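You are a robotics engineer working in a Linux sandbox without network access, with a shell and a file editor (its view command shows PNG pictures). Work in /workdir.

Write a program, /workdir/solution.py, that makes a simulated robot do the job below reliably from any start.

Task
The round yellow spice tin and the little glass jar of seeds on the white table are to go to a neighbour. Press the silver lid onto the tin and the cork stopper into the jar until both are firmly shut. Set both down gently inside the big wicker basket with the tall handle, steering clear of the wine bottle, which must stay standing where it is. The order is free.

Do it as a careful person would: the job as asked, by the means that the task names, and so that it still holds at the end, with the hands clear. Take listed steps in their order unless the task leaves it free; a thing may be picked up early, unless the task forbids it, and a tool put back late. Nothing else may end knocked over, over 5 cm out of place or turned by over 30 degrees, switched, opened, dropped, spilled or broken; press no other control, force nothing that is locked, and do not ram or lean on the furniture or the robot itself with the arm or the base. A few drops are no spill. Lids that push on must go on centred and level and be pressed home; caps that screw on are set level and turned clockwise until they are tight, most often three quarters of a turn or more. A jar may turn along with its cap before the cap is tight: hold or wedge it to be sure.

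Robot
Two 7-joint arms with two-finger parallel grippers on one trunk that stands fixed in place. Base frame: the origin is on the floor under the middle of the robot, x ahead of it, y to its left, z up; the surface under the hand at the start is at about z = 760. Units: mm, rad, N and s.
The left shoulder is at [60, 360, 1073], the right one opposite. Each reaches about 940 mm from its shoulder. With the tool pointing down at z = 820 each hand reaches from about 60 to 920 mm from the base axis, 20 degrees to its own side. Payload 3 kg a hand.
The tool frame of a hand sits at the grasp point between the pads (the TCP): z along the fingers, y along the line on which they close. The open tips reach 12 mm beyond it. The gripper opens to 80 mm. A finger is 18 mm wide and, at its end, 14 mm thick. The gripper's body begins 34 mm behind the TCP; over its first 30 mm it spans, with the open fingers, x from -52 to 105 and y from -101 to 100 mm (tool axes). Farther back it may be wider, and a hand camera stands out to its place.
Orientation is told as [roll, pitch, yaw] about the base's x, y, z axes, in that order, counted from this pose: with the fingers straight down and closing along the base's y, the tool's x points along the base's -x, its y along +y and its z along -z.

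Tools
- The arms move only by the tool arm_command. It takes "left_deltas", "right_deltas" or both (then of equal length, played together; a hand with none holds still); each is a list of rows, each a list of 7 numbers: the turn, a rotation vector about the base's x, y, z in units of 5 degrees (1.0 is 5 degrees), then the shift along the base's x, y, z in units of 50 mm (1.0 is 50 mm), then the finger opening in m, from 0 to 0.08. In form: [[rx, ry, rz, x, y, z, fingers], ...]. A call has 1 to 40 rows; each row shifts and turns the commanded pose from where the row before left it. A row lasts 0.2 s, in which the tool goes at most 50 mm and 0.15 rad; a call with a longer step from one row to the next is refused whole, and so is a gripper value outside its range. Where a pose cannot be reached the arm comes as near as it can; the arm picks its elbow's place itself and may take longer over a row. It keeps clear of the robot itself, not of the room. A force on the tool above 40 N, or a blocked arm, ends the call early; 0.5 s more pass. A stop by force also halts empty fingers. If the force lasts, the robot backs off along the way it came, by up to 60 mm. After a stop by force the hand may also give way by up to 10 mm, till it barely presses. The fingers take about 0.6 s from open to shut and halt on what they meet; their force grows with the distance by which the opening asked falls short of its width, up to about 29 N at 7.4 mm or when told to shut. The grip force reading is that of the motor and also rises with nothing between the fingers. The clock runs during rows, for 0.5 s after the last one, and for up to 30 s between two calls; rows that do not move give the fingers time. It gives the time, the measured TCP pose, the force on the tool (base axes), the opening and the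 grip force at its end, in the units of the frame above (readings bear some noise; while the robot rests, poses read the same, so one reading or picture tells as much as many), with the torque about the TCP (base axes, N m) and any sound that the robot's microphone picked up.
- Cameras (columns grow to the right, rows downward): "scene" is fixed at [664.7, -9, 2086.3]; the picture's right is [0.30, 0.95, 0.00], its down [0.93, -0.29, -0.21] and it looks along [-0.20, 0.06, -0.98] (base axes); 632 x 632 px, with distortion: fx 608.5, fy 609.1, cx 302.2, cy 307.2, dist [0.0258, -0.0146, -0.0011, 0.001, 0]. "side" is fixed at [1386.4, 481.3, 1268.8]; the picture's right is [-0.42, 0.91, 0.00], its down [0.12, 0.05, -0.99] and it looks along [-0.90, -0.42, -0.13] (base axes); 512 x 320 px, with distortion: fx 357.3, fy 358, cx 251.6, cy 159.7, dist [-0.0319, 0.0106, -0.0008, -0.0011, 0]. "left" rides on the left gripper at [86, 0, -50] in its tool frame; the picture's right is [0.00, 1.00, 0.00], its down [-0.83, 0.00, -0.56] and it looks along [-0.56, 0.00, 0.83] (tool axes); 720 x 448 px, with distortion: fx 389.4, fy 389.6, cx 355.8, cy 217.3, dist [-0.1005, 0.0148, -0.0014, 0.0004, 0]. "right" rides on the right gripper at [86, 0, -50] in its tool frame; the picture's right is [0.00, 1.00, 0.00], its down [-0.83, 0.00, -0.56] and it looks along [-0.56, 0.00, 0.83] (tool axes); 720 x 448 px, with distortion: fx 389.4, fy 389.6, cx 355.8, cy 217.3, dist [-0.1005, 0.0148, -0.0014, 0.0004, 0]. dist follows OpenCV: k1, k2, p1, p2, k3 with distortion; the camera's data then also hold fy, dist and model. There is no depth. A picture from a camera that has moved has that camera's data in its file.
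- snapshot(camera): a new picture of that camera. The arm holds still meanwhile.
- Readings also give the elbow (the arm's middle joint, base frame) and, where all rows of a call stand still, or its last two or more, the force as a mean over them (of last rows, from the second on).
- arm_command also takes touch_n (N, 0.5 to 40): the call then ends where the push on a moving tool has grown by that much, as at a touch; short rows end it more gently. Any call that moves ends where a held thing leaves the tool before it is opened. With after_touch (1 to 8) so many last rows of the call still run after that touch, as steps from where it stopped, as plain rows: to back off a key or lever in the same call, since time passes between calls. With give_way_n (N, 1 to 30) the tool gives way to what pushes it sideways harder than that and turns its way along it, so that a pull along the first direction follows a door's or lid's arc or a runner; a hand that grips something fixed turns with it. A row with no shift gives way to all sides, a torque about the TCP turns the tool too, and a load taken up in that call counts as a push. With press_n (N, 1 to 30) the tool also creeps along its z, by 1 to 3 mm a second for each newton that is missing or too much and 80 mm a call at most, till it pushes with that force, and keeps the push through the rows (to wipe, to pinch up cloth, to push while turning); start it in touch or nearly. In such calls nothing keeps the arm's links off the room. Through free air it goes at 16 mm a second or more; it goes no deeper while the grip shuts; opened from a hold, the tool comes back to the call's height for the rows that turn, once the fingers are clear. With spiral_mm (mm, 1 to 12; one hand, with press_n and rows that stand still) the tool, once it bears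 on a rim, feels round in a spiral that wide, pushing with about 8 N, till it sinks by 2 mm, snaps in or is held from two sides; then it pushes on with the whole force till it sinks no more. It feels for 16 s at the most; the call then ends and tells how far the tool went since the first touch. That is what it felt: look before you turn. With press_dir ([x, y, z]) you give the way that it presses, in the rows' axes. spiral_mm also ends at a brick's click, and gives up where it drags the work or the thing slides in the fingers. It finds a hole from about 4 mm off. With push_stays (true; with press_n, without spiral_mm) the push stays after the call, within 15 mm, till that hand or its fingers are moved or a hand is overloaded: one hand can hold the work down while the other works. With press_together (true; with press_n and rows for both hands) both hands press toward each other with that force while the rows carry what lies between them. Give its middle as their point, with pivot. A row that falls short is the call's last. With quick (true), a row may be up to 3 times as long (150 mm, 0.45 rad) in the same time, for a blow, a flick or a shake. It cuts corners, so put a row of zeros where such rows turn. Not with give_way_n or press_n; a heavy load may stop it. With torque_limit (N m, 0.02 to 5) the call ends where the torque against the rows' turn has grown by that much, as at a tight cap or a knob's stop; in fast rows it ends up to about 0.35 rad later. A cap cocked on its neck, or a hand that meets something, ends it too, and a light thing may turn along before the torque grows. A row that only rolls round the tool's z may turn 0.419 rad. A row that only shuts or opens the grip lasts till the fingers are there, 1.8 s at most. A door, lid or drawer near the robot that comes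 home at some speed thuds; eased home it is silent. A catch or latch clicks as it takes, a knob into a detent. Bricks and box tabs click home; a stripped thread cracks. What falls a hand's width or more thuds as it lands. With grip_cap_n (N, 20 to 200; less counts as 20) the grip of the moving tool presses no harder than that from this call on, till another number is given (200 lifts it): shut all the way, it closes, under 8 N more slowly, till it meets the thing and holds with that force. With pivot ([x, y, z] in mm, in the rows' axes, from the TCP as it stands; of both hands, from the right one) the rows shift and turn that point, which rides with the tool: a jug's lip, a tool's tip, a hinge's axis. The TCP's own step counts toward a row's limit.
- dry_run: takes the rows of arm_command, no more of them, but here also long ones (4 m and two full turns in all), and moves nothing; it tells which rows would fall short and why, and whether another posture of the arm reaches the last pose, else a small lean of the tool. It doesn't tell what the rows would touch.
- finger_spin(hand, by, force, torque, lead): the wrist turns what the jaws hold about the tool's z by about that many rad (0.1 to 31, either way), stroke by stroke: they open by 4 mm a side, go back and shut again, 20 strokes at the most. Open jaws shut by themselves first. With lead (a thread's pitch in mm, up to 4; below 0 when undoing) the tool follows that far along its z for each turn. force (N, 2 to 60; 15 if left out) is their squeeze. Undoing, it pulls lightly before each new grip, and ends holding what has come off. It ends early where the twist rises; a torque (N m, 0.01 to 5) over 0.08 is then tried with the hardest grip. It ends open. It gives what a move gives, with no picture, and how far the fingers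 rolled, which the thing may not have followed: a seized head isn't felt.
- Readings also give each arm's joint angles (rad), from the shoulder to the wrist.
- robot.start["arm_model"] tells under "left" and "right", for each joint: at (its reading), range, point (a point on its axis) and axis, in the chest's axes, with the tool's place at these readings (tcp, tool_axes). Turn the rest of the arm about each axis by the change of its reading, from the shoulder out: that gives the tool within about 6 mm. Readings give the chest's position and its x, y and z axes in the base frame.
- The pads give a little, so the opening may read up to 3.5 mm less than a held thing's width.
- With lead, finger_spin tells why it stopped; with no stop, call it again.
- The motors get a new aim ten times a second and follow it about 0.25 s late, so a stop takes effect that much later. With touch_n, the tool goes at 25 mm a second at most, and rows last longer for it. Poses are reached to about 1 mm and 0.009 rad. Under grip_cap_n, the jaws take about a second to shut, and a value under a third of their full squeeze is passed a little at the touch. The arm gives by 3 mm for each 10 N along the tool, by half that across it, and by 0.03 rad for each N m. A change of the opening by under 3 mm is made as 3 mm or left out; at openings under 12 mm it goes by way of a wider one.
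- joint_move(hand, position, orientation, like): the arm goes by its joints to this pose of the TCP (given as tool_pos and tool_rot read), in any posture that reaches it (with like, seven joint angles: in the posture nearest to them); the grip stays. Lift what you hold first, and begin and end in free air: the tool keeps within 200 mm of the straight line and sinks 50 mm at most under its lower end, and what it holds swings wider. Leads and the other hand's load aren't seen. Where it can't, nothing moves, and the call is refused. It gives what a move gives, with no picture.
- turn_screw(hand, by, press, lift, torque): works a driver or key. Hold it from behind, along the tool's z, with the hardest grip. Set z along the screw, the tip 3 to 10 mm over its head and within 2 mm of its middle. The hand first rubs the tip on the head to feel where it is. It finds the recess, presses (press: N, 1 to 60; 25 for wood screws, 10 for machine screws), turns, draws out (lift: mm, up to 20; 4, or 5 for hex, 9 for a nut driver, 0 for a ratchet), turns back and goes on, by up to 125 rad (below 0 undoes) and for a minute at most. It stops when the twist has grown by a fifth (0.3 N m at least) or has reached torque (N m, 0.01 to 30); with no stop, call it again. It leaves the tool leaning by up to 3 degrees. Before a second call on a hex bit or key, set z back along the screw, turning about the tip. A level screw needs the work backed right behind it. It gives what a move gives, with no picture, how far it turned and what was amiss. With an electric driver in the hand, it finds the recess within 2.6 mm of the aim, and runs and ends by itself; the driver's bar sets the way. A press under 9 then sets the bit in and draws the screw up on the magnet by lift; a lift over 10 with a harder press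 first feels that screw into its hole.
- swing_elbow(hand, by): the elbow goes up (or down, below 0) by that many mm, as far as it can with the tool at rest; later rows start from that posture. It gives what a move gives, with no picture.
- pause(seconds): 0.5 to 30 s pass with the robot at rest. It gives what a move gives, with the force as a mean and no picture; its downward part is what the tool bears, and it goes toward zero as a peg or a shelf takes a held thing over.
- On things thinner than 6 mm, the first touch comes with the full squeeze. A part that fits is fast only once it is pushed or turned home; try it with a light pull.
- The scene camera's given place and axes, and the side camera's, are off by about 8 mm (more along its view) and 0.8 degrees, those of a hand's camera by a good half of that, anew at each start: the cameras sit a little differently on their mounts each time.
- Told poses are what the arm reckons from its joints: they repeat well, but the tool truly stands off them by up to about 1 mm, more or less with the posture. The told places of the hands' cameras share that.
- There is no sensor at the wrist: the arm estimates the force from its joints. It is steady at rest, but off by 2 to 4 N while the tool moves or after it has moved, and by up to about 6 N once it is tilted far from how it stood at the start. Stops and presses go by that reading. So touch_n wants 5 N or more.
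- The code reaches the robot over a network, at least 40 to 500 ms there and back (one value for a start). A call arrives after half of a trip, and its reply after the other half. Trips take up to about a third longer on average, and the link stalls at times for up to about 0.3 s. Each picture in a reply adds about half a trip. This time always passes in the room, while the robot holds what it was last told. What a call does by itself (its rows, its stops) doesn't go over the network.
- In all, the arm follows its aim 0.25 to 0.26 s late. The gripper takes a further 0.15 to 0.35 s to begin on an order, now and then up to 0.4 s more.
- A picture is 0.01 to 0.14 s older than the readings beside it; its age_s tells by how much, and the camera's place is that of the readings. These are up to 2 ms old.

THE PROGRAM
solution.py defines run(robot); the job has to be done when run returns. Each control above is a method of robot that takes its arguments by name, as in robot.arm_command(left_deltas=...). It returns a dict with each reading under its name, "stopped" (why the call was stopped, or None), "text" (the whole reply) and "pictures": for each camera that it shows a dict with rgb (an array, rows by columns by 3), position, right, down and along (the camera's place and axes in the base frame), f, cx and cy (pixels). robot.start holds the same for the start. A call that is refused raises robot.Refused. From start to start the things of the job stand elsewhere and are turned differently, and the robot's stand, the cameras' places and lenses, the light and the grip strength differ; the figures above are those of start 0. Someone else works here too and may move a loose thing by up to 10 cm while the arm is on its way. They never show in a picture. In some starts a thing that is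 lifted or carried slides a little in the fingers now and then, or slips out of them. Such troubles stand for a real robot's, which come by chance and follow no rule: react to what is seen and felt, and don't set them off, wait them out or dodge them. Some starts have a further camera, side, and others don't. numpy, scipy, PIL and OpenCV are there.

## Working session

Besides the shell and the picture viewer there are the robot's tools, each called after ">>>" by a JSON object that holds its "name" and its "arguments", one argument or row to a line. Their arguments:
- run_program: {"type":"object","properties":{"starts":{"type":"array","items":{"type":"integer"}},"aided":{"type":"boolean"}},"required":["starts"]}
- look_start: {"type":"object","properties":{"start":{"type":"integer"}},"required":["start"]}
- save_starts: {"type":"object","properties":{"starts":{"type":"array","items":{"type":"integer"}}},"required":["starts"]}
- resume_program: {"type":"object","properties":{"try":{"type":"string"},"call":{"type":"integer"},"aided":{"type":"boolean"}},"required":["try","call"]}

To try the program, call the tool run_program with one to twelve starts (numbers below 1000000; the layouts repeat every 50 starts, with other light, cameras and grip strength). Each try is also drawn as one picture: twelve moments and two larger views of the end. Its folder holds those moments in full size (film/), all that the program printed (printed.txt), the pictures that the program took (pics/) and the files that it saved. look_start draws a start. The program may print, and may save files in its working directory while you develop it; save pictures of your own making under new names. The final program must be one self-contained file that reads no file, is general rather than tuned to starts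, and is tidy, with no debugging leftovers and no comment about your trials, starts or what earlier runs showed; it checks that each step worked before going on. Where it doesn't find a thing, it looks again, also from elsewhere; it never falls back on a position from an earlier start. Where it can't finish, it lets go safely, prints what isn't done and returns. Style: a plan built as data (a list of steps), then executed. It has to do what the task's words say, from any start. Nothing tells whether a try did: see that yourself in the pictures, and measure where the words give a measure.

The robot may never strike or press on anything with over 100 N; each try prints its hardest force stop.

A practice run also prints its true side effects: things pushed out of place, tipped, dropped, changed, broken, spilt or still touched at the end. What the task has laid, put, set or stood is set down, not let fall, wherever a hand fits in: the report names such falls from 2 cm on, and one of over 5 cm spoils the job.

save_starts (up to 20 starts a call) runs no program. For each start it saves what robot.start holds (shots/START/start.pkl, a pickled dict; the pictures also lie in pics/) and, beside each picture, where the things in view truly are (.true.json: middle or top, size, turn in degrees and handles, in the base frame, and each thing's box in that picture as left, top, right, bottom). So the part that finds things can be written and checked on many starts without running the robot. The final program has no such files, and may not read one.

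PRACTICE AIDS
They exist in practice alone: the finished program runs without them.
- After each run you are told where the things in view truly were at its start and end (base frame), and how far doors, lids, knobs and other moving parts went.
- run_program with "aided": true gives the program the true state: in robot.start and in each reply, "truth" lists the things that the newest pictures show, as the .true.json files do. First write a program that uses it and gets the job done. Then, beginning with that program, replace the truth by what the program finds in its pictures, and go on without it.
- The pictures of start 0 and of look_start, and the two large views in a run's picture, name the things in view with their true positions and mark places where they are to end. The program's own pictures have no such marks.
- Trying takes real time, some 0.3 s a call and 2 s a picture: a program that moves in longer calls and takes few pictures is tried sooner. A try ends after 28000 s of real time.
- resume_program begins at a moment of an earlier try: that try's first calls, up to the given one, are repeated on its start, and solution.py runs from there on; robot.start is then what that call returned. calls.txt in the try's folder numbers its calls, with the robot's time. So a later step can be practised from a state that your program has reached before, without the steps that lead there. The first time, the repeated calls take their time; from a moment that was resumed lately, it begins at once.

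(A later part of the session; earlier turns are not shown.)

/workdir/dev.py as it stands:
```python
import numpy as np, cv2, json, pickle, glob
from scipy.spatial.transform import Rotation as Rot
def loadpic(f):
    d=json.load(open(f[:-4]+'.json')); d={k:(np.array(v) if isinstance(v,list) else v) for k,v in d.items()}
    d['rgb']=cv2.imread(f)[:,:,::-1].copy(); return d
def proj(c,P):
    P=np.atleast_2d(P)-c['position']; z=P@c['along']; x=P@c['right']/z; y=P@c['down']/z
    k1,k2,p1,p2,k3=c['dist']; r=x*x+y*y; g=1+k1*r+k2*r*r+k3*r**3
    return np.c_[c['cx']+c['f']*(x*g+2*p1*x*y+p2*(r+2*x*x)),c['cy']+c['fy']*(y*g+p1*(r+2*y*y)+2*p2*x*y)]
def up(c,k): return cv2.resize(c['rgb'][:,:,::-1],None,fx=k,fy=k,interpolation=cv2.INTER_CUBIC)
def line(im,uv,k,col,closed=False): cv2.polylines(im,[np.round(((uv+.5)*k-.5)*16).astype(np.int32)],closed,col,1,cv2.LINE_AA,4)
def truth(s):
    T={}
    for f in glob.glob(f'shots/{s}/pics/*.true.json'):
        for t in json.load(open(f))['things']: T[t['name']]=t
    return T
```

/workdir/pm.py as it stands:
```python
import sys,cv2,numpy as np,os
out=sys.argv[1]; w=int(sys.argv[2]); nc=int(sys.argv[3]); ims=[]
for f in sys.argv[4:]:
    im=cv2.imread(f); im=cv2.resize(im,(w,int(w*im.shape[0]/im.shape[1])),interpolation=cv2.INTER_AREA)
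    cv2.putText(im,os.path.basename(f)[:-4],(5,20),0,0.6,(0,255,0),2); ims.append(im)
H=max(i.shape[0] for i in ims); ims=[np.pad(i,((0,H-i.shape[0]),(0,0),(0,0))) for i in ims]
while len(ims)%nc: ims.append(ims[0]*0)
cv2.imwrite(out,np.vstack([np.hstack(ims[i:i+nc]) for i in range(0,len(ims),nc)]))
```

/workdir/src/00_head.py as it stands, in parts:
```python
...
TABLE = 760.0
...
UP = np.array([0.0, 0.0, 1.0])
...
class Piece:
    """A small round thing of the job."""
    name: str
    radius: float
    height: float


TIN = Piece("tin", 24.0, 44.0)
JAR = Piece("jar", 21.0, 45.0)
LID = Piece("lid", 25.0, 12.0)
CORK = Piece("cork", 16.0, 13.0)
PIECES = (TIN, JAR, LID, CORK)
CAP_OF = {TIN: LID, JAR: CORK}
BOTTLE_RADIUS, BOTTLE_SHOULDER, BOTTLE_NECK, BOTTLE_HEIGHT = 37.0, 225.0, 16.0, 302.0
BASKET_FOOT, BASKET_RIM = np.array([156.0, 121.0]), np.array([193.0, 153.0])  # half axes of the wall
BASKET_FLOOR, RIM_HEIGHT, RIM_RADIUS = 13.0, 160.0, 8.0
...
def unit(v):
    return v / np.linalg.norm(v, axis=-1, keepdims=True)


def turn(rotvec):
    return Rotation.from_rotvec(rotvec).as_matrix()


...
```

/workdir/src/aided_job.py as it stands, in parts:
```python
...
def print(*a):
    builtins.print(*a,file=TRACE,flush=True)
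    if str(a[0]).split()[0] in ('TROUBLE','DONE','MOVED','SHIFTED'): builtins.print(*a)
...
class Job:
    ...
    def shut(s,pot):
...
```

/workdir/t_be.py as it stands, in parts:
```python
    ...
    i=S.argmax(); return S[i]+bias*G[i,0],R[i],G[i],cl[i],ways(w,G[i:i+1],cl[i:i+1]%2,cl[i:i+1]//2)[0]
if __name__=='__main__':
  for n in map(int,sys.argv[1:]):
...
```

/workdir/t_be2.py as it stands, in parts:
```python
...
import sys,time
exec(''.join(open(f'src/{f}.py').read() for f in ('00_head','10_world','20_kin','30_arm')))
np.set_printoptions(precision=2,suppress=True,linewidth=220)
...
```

```bash
cd /workdir && cut -c1-200 runs/014_start3/trace.txt | tail -14; python - <<'E'
import pickle
L=pickle.load(open('runs/011_start3/log.pkl','rb'))
print([t for t in L[-3]['truth'] if 'lid' in t['name']], [t for t in L[5]['truth'] if 'lid' in t['name']])
E
ls runs/014_start3/pics; python pm.py v/m.png 720 2 $(ls runs/014_start3/pics/*_right.png | tail -5 | head -3) $(ls runs/011_start3/pics/*_right.png | sed -n 6p)
```

```text
   t75.0 r [557.0, -138.2, 776.0, 0.35, -0.0] F [0.6, 1.0, 1.5] w 48.6 37.5   
  snap 2 right gripped lid
   t77.1 r [556.5, -138.3, 806.0, 0.34, 0.0] F [-0.9, -0.9, 1.3] w 49.8 0.1 load lid [-0.6  0.1 10. ] tilt 179  
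   t78.5 r [556.9, -137.8, 855.2, 0.35, 0.0] F [0.0, 1.2, 0.3] w 48.6 37.6 load lid [-0.1 -0.2 10.2] tilt 179  
   t82.6 r [670.8, -88.4, 855.6, -0.0, -0.0] F [-0.3, -0.1, 2.7] w 48.6 38.2 load lid [-0.1  0.4  9.6] tilt 180  
  snap 3 right caphover tin
   t85.9 r [669.1, -88.0, 831.5, 0.0, -0.0] F [1.6, 0.6, 3.1] w 48.6 37.7 load lid [-0.9  0.  10.5] tilt 180  
   t86.9 r [669.4, -87.7, 832.7, -0.0, 0.01] F [0.5, -0.4, 2.3] w 48.6 37.9 load lid [-0.7 -0.3 10.7] tilt 179  
  snap 4 right align tin
   t90.1 r [669.8, -88.5, 820.1, -0.0, 0.01] F [1.2, -1.0, 1.7] w 48.6 38.2 load lid [-0.2  0.6 10.1] tilt 180  stopped in row 10 (right hand): the force on the tool changed by as much as was asked; t
   t92.2 r [671.2, -87.6, 819.9, -0.01, -0.0] F [-1.7, -0.8, 17.3] w 48.6 38.5 load lid [-0.8 -0.3  9.9] tilt 180  
   t94.4 r [672.1, -87.2, 820.1, -0.0, -0.01] F [-1.0, -0.4, 23.5] w 48.6 37.9 load lid [-0.8  0.3 10.1] tilt 180  
   t96.6 r [672.9, -86.8, 819.7, -0.0, -0.01] F [-2.1, -1.3, 28.8] w 48.6 37.9 load lid [-1.  -0.2  9.7] tilt 180  
   t98.0 r [669.5, -88.2, 855.0, -0.0, 0.01] F [1.5, -1.3, 1.4] w 48.6 38.0 load lid [-0.6 -0.7 10. ] tilt 179  
[] [{'name': 'tin lid', 'centre': [450.0, -240.0, 766.0], 'size': [50.0, 50.0, 12.0], 'yaw': 90.0, 'tilt': 0, 'foot_top_z': [760.0, 772.0]}]
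064_right.json
064_right.png
067_right.json
067_right.png
071_right.json
071_right.png
077_right.json
077_right.png
082_right.json
082_right.png
```

View /workdir/v/m.png

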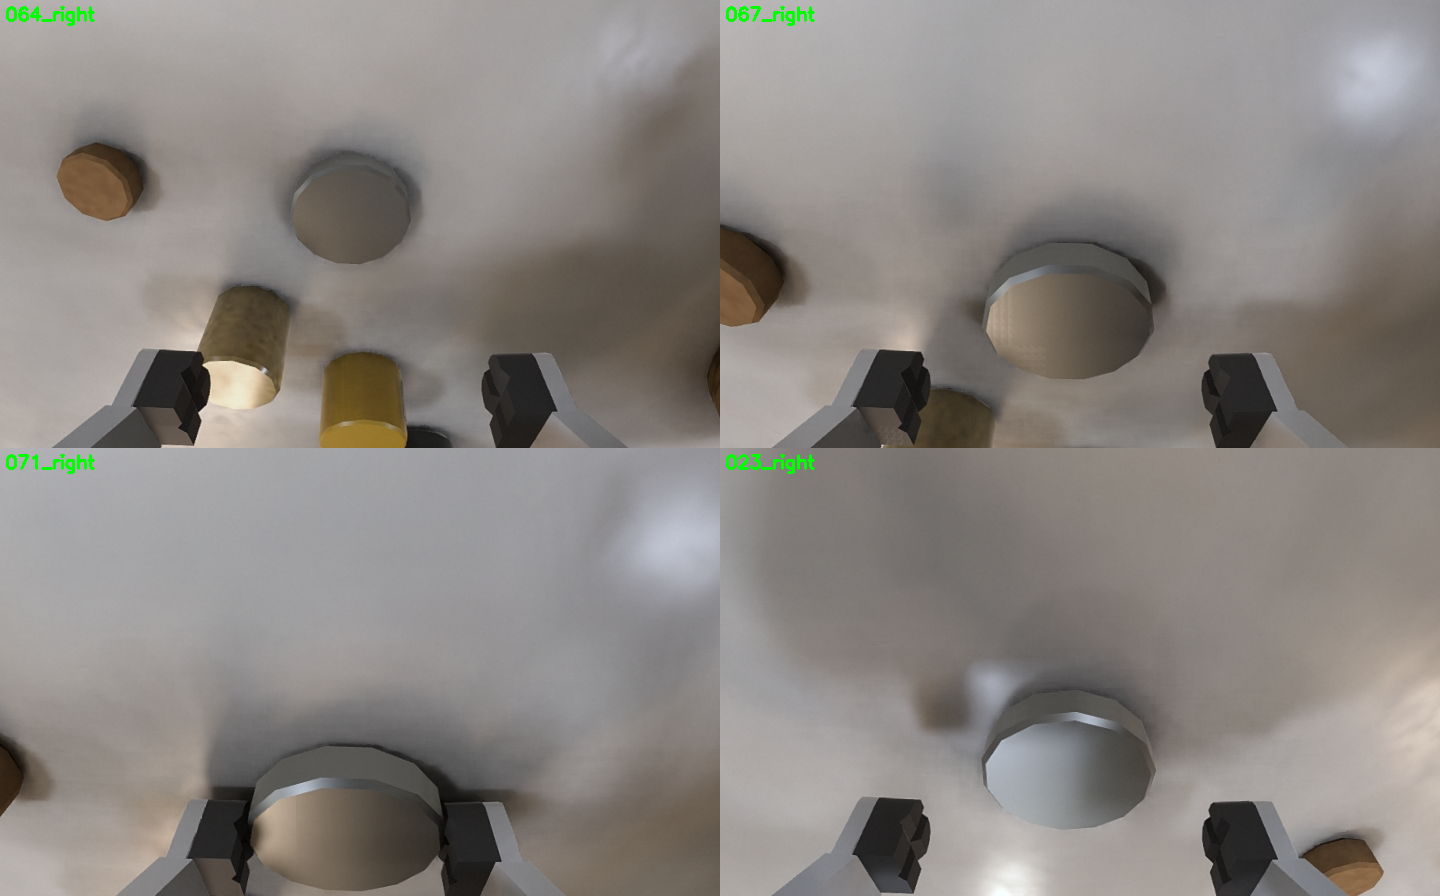

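```bash
cd /workdir && cat > data.py <<'E'
from dev import *
import os
NAMES={'saffron tin':'tin','tomato seed jar':'jar','tin lid':'lid','cork stopper':'cork','market basket':'basket','wine bottle':'bottle'}
def run(r):
    L=pickle.load(open(f'runs/{r}/log.pkl','rb')); F=[f for f in sorted(glob.glob(f'runs/{r}/pics/*.png')) if not os.path.basename(f).startswith('000')]
    assert len(F)==len(L),(r,len(F),len(L))
    n=int(r.split('start')[1])%50; T={NAMES[k]:v for k,v in truth(n).items() if k in NAMES}; b=T['bottle']['centre']
    T['lid']=dict(centre=[b[0]-300,b[1]-220,766],tilt=0,foot_top_z=[760,772]); T['cork']=dict(centre=[b[0]-170,b[1]-220,766.5],tilt=0,foot_top_z=[760,773])
    for e,f in zip(L,F):
        T={**T,**{NAMES[t['name']]:t for t in e['truth'] if t['name'] in NAMES}}; e['T']=T; e['file']=f; e['seen']=[NAMES.get(t['name']) for t in e['truth']]
    return L
def runs(pat='01[0-2]*'): return [os.path.basename(p) for p in sorted(glob.glob('runs/'+pat)) if os.path.exists(p+'/log.pkl')]
E
cat > t_col.py <<'E'
from data import *
R={'tin':(24,44),'jar':(21,45),'lid':(25,12),'cork':(16,13),'bottle':(37,180)}
rows=[]; tiles=[]
for r in runs():
    row=[]
    for e in run(r)[:4]:
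        c=loadpic(e['file']); im=c['rgb'].astype(float)
        g=np.stack(np.meshgrid(np.arange(400,800,20),np.arange(-400,100,20),760),-1).reshape(-1,3); uv=proj(c,g).round().astype(int); ok=(uv>=0).all(1)&(uv<im.shape[1::-1]).all(1)
        px=im[uv[ok,1],uv[ok,0]]; wh=np.median(px,0)
        for k,(rad,h) in R.items():
            p=np.array([*e['T'][k]['centre'][:2],760+h/2]); u=proj(c,p)[0]; s=c['f']*max(rad,h/2)*1.9/((p-c['position'])@c['along'])
            t=cv2.getRectSubPix(c['rgb'],(int(2*s),int(2*s)),tuple(map(float,u))); t=cv2.resize(t,(72,72),interpolation=cv2.INTER_CUBIC)
            row.append(t)
        if e['cam']=='scene': print(r,wh,end=' ')
    print(wh); tiles.append(np.hstack(row))
cv2.imwrite('v/m.png',np.vstack(tiles)[:,:,::-1])
E
python t_col.py
```

```text
010_start1 [180. 176. 172.] [180. 176. 175.]
010_start3 [199. 184. 181.] [154. 149. 147.]
011_start0 [209. 197. 193.] [174. 171. 172.]
011_start2 [204. 190. 179.] [155. 148. 140.]
011_start3 [200. 184. 181.] [154. 149. 147.]
011_start4 [214. 206. 194.] [195.  180.  171.5]
011_start5 [216. 199. 195.] [216. 202. 198.]
011_start6 [225. 210. 203.] [194. 186. 182.]
012_start10 [206. 197. 203.] [189. 181. 189.]
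012_start3 [199. 183. 180.] [158. 153. 151.]
012_start4 [214. 206. 194.] [207. 189. 181.]
012_start5 [216. 200. 195.] [197. 183. 180.]
012_start6 [218.  204.5 196. ] [210. 202. 197.]
012_start7 [190. 187. 182.] [206.5 196.5 190. ]
012_start8 [212. 212. 209.] [209. 183. 170.]
012_start9 [253. 243. 235.] [193.5 197.  203. ]
```

View /workdir/v/m.png

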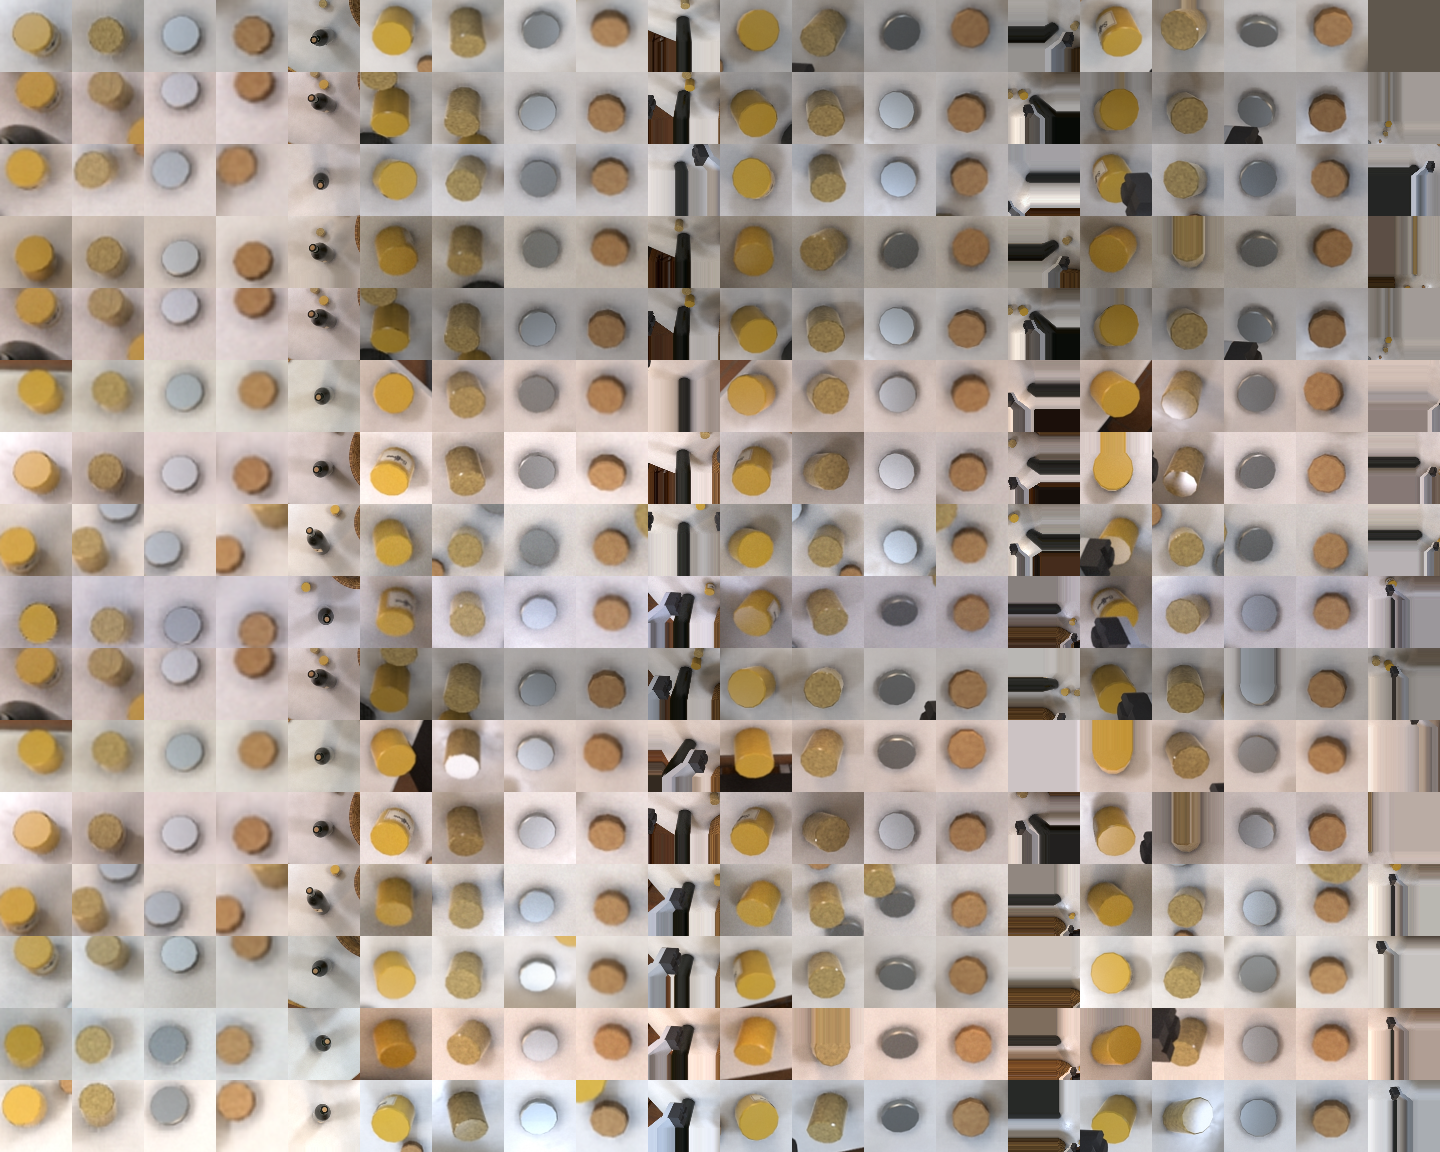

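```bash
cd /workdir && cat > src/40_view.py <<'E'


# ---------------------------------------------------------------- finding shapes in a picture

def lathe(*rings):
    """Points on a convex body of (radius or half axes, height) rings."""
    round_ = np.linspace(0, 2 * np.pi, 48, endpoint=False)
    circle = np.c_[np.cos(round_), np.sin(round_)]
    return np.vstack([np.c_[circle * radius, np.full(48, height)] for radius, height in rings])


def drum(piece, base=0.0):
    radius, bevel = 0.985 * piece.radius, piece.bevel
    return lathe((radius - bevel, base), (radius, base + bevel), (radius, base + piece.height - bevel),
                 (radius - bevel, base + piece.height))


def shape_of(piece, shut):
    """The convex parts of a piece, with its cap if it is shut."""
    return [drum(piece), drum(CAP_OF[piece], piece.height)] if shut else [drum(piece)]


BOTTLE_SHAPE = [lathe((36, 0), (36, 185), (28, 210), (15, 228)), lathe((14.5, 225), (14.5, BOTTLE_HEIGHT))]
BASKET_SHAPE = [lathe((BASKET_FOOT + 3, 0), *[(BASKET_RIM + 7 * np.cos(a), RIM_HEIGHT + 7 * np.sin(a))
                                              for a in np.linspace(-1.2, 1.6, 5)])]


def frame_of(axis):
    """Axes whose z is the given one."""
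    side = unit(np.cross(axis, [0.31, 0.57, 0.76]))
    return np.c_[side, np.cross(axis, side), axis]


@dataclass
class Match:
    """A shape fitted to the edges in a picture."""
    foot: np.ndarray
    frame: np.ndarray
    support: float  # the share of the visible outline that lies on an edge
    visible: float  # the share of the outline that is in view
    inside: np.ndarray  # tones within the outline
    around: np.ndarray  # tones just outside it


class View:
    """One picture and where it was taken from."""

    def __init__(self, picture, mount, fingers=()):
        self.picture = picture
        self.told_axes = np.array([picture[name] for name in ("right", "down", "along")], float)
        self.told_position = np.array(picture["position"], float)
        self.remount(mount)
        rgb = np.log(cv2.GaussianBlur(picture["rgb"].astype(np.float32), (0, 0), 0.7) + 16)
        # A tone is (lightness, redness, yellowness), counted from the white of the table.
        self.tones = rgb @ np.float32([[1 / 3, 1, 0], [1 / 3, -1, 1], [1 / 3, 0, -1]])
        self.open = np.zeros(rgb.shape[:2], np.uint8)
        self.open[3:-3, 3:-3] = 1
        for corners in fingers:
            self.hide(corners)
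        table = np.stack(np.meshgrid(np.arange(380, 860, 6.0), np.arange(-430, 330, 6.0), TABLE), -1).reshape(-1, 3)
        pixels = self.project(table)
        tones = self.sample(self.tones, pixels[self.shows(pixels)])
        pale = tones[(np.abs(tones[:, 1] - 0.04) < 0.14) & (np.abs(tones[:, 2] - 0.02) < 0.12) & (tones[:, 0] > 4.5)]
        self.tones -= np.median(pale, 0) if len(pale) > 50 else np.float32([5.3, 0.04, 0.02])
        dx, dy = (cv2.Sobel(self.tones, -1, *way, scale=1 / 8) for way in ((1, 0), (0, 1)))
        xx, yy, xy = (dx * dx).sum(2), (dy * dy).sum(2), (dx * dy).sum(2)
        self.grain = np.dstack([xx - yy, 2 * xy]) / (xx + yy + 0.02 ** 2)[..., None]  # edge directions, angle doubled

    def remount(self, mount):
        """Apply the camera's error of place and turn, given in its own axes."""
        self.position = self.told_position + mount[:3] @ self.told_axes
        self.axes = turn(mount[3:]).T @ self.told_axes

    def project(self, points):
        seen = (points - self.position) @ self.axes.T
        depth = np.maximum(seen[..., 2], 1.0)
        x, y = np.clip(seen[..., 0] / depth, -1.6, 1.6), np.clip(seen[..., 1] / depth, -1.6, 1.6)
        k1, k2, p1, p2, k3 = self.picture.get("dist", np.zeros(5))
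        r = x * x + y * y
        gain = 1 + r * (k1 + r * (k2 + r * k3))
        x, y = x * gain + 2 * p1 * x * y + p2 * (r + 2 * x * x), y * gain + p1 * (r + 2 * y * y) + 2 * p2 * x * y
        return np.stack([self.picture["cx"] + self.picture["f"] * x,
                         self.picture["cy"] + self.picture.get("fy", self.picture["f"]) * y], -1)

    def scale(self, point):
        """Pixels to the mm at a point."""
        return self.picture["f"] / max((point - self.position) @ self.axes[2], 40.0)

    @staticmethod
    def sample(image, pixels):
        flat = pixels.reshape(-1, 2).astype(np.float32)
        grid = np.resize(flat, (len(flat) // 1000 + 1, 1000, 2))
        values = cv2.remap(image, grid, None, cv2.INTER_LINEAR).reshape(-1, *image.shape[2:])
        return values[:len(flat)].reshape(pixels.shape[:-1] + image.shape[2:])

    def shows(self, pixels):
        return self.sample(self.open, pixels) > 0

    def hide(self, points):
        """Leave out the part of the picture that a convex body covers."""
        cv2.fillConvexPoly(self.open, cv2.convexHull(self.project(points).astype(np.int32)), 0)

    def outline(self, shape, foot, frame, count):
        """Points along the silhouette of a shape and their outward normals in the picture."""
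        clouds = [foot + part @ frame.T for part in shape]
        flats = [self.project(cloud).astype(np.float32) for cloud in clouds]
        hulls = [cv2.convexHull(flat, returnPoints=False)[:, 0] for flat in flats]
        step = sum(cv2.arcLength(flat[hull], True) for flat, hull in zip(flats, hulls)) / count + 1e-6
        points, normals = [], []
        for cloud, flat, hull in zip(clouds, flats, hulls):
            sides = flat[np.roll(hull, -1)] - flat[hull]
            ends = np.r_[0, np.cumsum(np.linalg.norm(sides, axis=1) + 1e-6)]
            share, side = np.modf(np.interp(np.arange(0, ends[-1], step), ends, np.arange(len(ends))))
            side = side.astype(int)
            on = cloud[hull[side]] + share[:, None] * (cloud[np.roll(hull, -1)[side]] - cloud[hull[side]])
            others = [other[rim] for other, rim in zip(flats, hulls) if other is not flat]
            nearest = min(clouds, key=lambda c: np.linalg.norm(c.mean(0) - self.position)) is cloud
            free = [nearest or all(cv2.pointPolygonTest(other, tuple(pixel), False) < 0 for other in others)
                    for pixel in self.project(on)]
            points.append(on[free])
            normals.append(unit(sides[side][free] @ [[0, -1], [1, 0]] + 1e-9))
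        return np.vstack(points), np.vstack(normals)

    def scan(self, shape, foot, frame, reach, step):
        """How well the silhouette lies on edges at each place of a square grid round foot: places, scores."""
        points, normals = self.outline(shape, foot, frame, 44)
        ticks = np.arange(-np.ceil(reach / step), np.ceil(reach / step) + 1) * step
        shifts = np.stack(np.meshgrid(ticks, ticks, 0.0), -1).reshape(-1, 3)
        pixels = self.project(points + shifts[:, None])
        doubled = np.c_[normals[:, 0] ** 2 - normals[:, 1] ** 2, 2 * normals[:, 0] * normals[:, 1]]
        blur = max(round(0.45 * step * self.scale(foot)), 1)
        if blur not in self.blurred:
            self.blurred[blur] = cv2.GaussianBlur(self.grain, (0, 0), blur) * self.open[..., None] * np.float32(blur ** 0.5)
        return foot + shifts, (self.sample(self.blurred[blur], pixels) * doubled).sum(2).mean(1)

    def fit(self, shape, foot, frame, freedom, reach):
        """Draw a shape onto the edges within reach (mm) of it; freedom is its spread in 3 shifts and 3 turns."""
        motion = np.zeros(6)
        freedom = np.asarray(freedom, float)
        start, start_frame, scale = foot, frame, self.scale(foot)
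        for span in np.maximum(reach * scale * np.array([1, 1, 0.7, 0.5, 0.35, 0.25, 0.25]), [3, 3, 2.5, 2.5, 2, 2, 2]):
            points, normals = self.outline(shape, foot, frame, 120)
            pixels = self.project(points)
            offsets, strength = self.edges(pixels, normals, span)
            nudges = [*np.eye(3)[:, None], *(np.cross(axis, points - foot) / 100 for axis in np.eye(3))]
            jac = np.stack([((self.project(points + n) - pixels) * normals).sum(1) for n in nudges], 1)
            jac *= [1, 1, 1, 100, 100, 100] * freedom
            step = np.zeros(6)
            for _ in range(4):
                weight = strength / (1 + ((offsets - jac @ step) / (0.3 * span + 0.3)) ** 2) ** 2 / 8
                step = np.linalg.solve((jac.T * weight) @ jac + np.eye(6), (jac.T * weight) @ offsets - motion)
            motion += step
            foot, frame = start + (motion * freedom)[:3], turn((motion * freedom)[3:]) @ start_frame
        points, normals = self.outline(shape, foot, frame, 120)
        pixels, margin = self.project(points), 1.5 + 0.5 * scale
        shown = self.shows(pixels)
        within = pixels[shown] + (pixels.mean(0) - pixels[shown]) * np.array([0.2, 0.4, 0.7])[:, None, None]
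        beside = (pixels + (2 + 3 * scale) * normals)[shown]
        support = self.edges(pixels, normals, margin)[1].sum() / max(shown.sum(), 1)
        return Match(foot, frame, support, shown.mean(), self.sample(self.tones, within[self.shows(within)]),
                     self.sample(self.tones, beside[self.shows(beside)]))

    def edges(self, pixels, normals, span):
        """The offset along each normal to the clearest edge that runs across it, and how clear that is (0 to 1)."""
        ticks = np.arange(-np.ceil(2 * span) - 1, np.ceil(2 * span) + 2) / 2
        lines = pixels[:, None] + ticks[:, None] * normals[:, None]
        tangents = normals[:, None, ::-1] * [1, -1]
        tones = np.mean([self.sample(self.tones, lines + k * tangents) for k in (-1.5, 0, 1.5)], 0)
        slope = np.linalg.norm(tones[:, 2:] - tones[:, :-2], axis=2)
        slope = np.pad(slope, ((0, 0), (1, 1)), mode="edge")
        peak = (slope[:, 1:-1] > slope[:, :-2]) & (slope[:, 1:-1] > slope[:, 2:])
        best = (peak * np.sqrt(slope[:, 1:-1]) * (1 - 0.5 * (ticks[1:-1] / ticks[-1]) ** 2)).argmax(1) + 1
        rows = np.arange(len(pixels))
        before, top, after = slope[rows, best - 1], slope[rows, best], slope[rows, best + 1]
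        offsets = ticks[best] + np.clip(0.25 * (after - before) / (2 * top - before - after + 1e-9), -0.5, 0.5)
        found = pixels + offsets[:, None] * normals
        doubled = np.c_[normals[:, 0] ** 2 - normals[:, 1] ** 2, 2 * normals[:, 0] * normals[:, 1]]
        clear = np.clip((self.sample(self.grain, found) * doubled).sum(1) * 1.5, 0, 1)
        return offsets, clear * peak.any(1) * self.shows(found) * self.shows(pixels)
E
python - <<'E'
s=open('/workdir/src/40_view.py').read()
s=s.replace("  # edge directions, angle doubled\n","  # edge directions, angle doubled\n        self.blurred = {}\n")
open('/workdir/src/40_view.py','w').write(s)
s=open('/workdir/src/00_head.py').read()
s=s.replace("    height: float\n","    height: float\n    bevel: float\n")
s=s.replace('24.0, 44.0)','24.0, 44.0, 1.0)').replace('21.0, 45.0)','21.0, 45.0, 1.0)').replace('25.0, 12.0)','25.0, 12.0, 2.0)').replace('16.0, 13.0)','16.0, 13.0, 2.0)')
open('/workdir/src/00_head.py','w').write(s)
E
cat > t_fit.py <<'E'
from data import *
import sys,time
exec(''.join(open(f'src/{f}.py').read() for f in ('00_head','10_world','20_kin','40_view')))
np.set_printoptions(precision=2,suppress=True,linewidth=220)
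P={p.name:p for p in PIECES}
def finger_boxes(tcp,axes,width):
    out=[]
    for s in (-1,1):
        out.append(tcp+np.array([[x,s*(width/2+y),z] for x in (-10,10) for y,z in ((-1,13),(15,13),(-1,-10),(18,-10))])@axes.T)
        out.append(tcp+np.array([[x,s*(width/2+y),z] for x in (-12,12) for y,z in ((4,-8),(20,-8),(4,-34),(30,-34))])@axes.T)
    return out
def draw(v,shape,m,k=1,size=240):
    pts,n=v.outline(shape,m.foot,m.frame,120); uv=v.project(pts); c=(uv.max(0)+uv.min(0))/2; s=np.ptp(uv,axis=0).max()*1.3; k=size/s
    A=np.array([[k,0,size/2-k*c[0]],[0,k,size/2-k*c[1]]]); im=cv2.warpAffine(v.picture['rgb'][:,:,::-1],A,(size,size),flags=cv2.INTER_CUBIC)
    for p,o in zip(uv@A[:,:2].T+A[:,2],v.shows(uv)): cv2.circle(im,tuple(np.round(p*8).astype(int)),6,(0,255,0) if o else (0,0,255),-1,cv2.LINE_AA,3)
    cv2.putText(im,'%.2f'%m.support,(3,14),0,.5,(255,0,0),1); return im
def sheet(tiles,n,f='v/m.png'):
    while len(tiles)%n: tiles.append(tiles[0]*0)
    cv2.imwrite(f,np.vstack([np.hstack(tiles[i:i+n]) for i in range(0,len(tiles),n)]))
if __name__=='__main__':
  tiles=[]
  for r in sys.argv[1:]:
    for e in run(r):
        tag=e['tag'].split()
        if tag[0] not in('hover','near','caphover','align','shut'): continue
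        v=View(loadpic(e['file']),np.zeros(6),finger_boxes(e['tcp'],e['axes'],e['width']))
        for name in [tag[1]]+([e['load']] if tag[0]=='align' else []):
            p=P[name]; t=e['T'][name]; foot=np.array(t['centre'])-UP*p.height/2; sh=shape_of(p,name in e['shut'])
            t0=time.time(); pl,sc=v.scan(sh,foot,np.eye(3),14,2); m=v.fit(sh,pl[sc.argmax()],np.eye(3),[6,6,6,0,0,0],3)
            print(r,e['tag'],name,v.axes@(m.foot-foot),'%.2f %.2f %.2f'%(sc.max(),m.support,m.visible),np.median(m.inside,0),'%.2fs'%(time.time()-t0)); tiles.append(draw(v,sh,m))
  sheet(tiles,6)
E
python t_fit.py 012_start7 012_start9
```

```text
012_start7 hover lid lid [-2.72  1.55 -0.44] 0.85 0.97 1.00 [ 0.09 -0.08 -0.08] 0.02s
012_start7 near lid lid [-2.58  1.45 -1.48] 0.72 0.91 1.00 [ 0.08 -0.06 -0.08] 0.02s
012_start7 caphover tin tin [-2.97  2.12  2.66] 0.79 0.78 1.00 [-0.35  0.14  0.44] 0.02s
012_start7 align tin tin [-3.03  2.12  1.87] 0.64 0.71 1.00 [-0.5   0.17  0.59] 0.01s
012_start7 align tin lid [-2.8   0.58 -2.15] 0.58 0.95 0.76 [-0.27 -0.05 -0.05] 0.02s
012_start7 shut tin tin [-2.63  2.09  0.11] 0.91 0.92 1.00 [-0.02 -0.07 -0.07] 0.02s
012_start7 hover cork cork [-2.99  2.82  2.02] 1.08 1.00 1.00 [-0.35  0.2   0.31] 0.01s
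012_start7 near cork cork [-2.37  2.25 -0.15] 1.04 1.00 1.00 [-0.47  0.2   0.29] 0.02s
012_start7 caphover jar jar [-2.82  2.3   2.82] 0.91 0.98 1.00 [-0.38  0.1   0.32] 0.02s
012_start7 align jar jar [-2.92  2.51  3.16] 0.70 0.80 0.97 [-0.46  0.12  0.33] 0.02s
012_start7 align jar cork [-2.52  1.79 -1.21] 0.55 0.97 0.69 [-0.54  0.21  0.29] 0.02s
012_start7 shut jar jar [-2.76  2.99  1.49] 0.84 0.98 1.00 [-0.37  0.19  0.31] 0.02s
012_start7 hover tin tin [-2.49  2.25  0.9 ] 0.94 0.89 1.00 [-0.13 -0.04 -0.03] 0.02s
012_start7 near tin tin [-2.07  2.16 -0.61] 0.97 0.90 1.00 [-0.18 -0.02 -0.01] 0.02s
012_start7 hover jar jar [-2.32  2.03  1.81] 0.85 0.98 1.00 [-0.45  0.19  0.31] 0.02s
012_start7 near jar jar [-2.37  2.55  0.16] 0.86 0.94 1.00 [-0.57  0.19  0.3 ] 0.02s
012_start9 hover lid lid [-0.47  2.69 -0.74] 0.63 0.86 1.00 [-0.36  0.04  0.09] 0.01s
012_start9 near lid lid [ 0.11  2.14 -0.51] 0.60 0.80 1.00 [-0.    0.04  0.09] 0.02s
012_start9 caphover tin tin [-0.41  2.12  2.03] 0.86 0.83 1.00 [-0.57  0.16  0.51] 0.02s
012_start9 align tin tin [-0.17  2.46  0.18] 0.67 0.64 1.00 [-0.64  0.15  0.49] 0.02s
012_start9 align tin lid [-0.11  1.   -1.39] 0.40 0.67 0.73 [0.18 0.   0.01] 0.02s
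012_start9 shut tin tin [-0.04  2.22 -0.81] 0.89 0.97 1.00 [-0.28  0.05  0.1 ] 0.02s
012_start9 hover cork cork [-0.53  2.94  0.77] 0.89 1.00 1.00 [-0.5  0.2  0.3] 0.02s
012_start9 near cork cork [0.18 2.73 0.16] 0.91 1.00 1.00 [-0.56  0.2   0.28] 0.02s
012_start9 caphover jar jar [0.06 2.72 2.17] 0.96 0.98 1.00 [-0.55  0.11  0.34] 0.01s
012_start9 align jar jar [-0.27  2.78  4.2 ] 0.69 0.81 0.98 [-0.75  0.1   0.28] 0.02s
012_start9 align jar cork [0.68 2.63 0.68] 0.43 0.96 0.64 [-0.74  0.19  0.26] 0.02s
012_start9 shut jar jar [-0.39  3.32  0.79] 0.77 0.92 1.00 [-0.66  0.19  0.29] 0.02s
012_start9 hover tin tin [-0.32  2.49 -0.42] 0.82 0.97 1.00 [-0.49  0.01  0.03] 0.02s
012_start9 near tin tin [-0.19  2.41  0.16] 0.78 0.92 1.00 [-0.54  0.03  0.06] 0.02s
012_start9 hover jar jar [-0.81  1.8   0.28] 0.86 0.98 1.00 [-0.45  0.2   0.3 ] 0.01s
012_start9 near jar jar [-0.33  2.16 -0.29] 0.74 0.96 1.00 [-0.58  0.2   0.31] 0.02s
```

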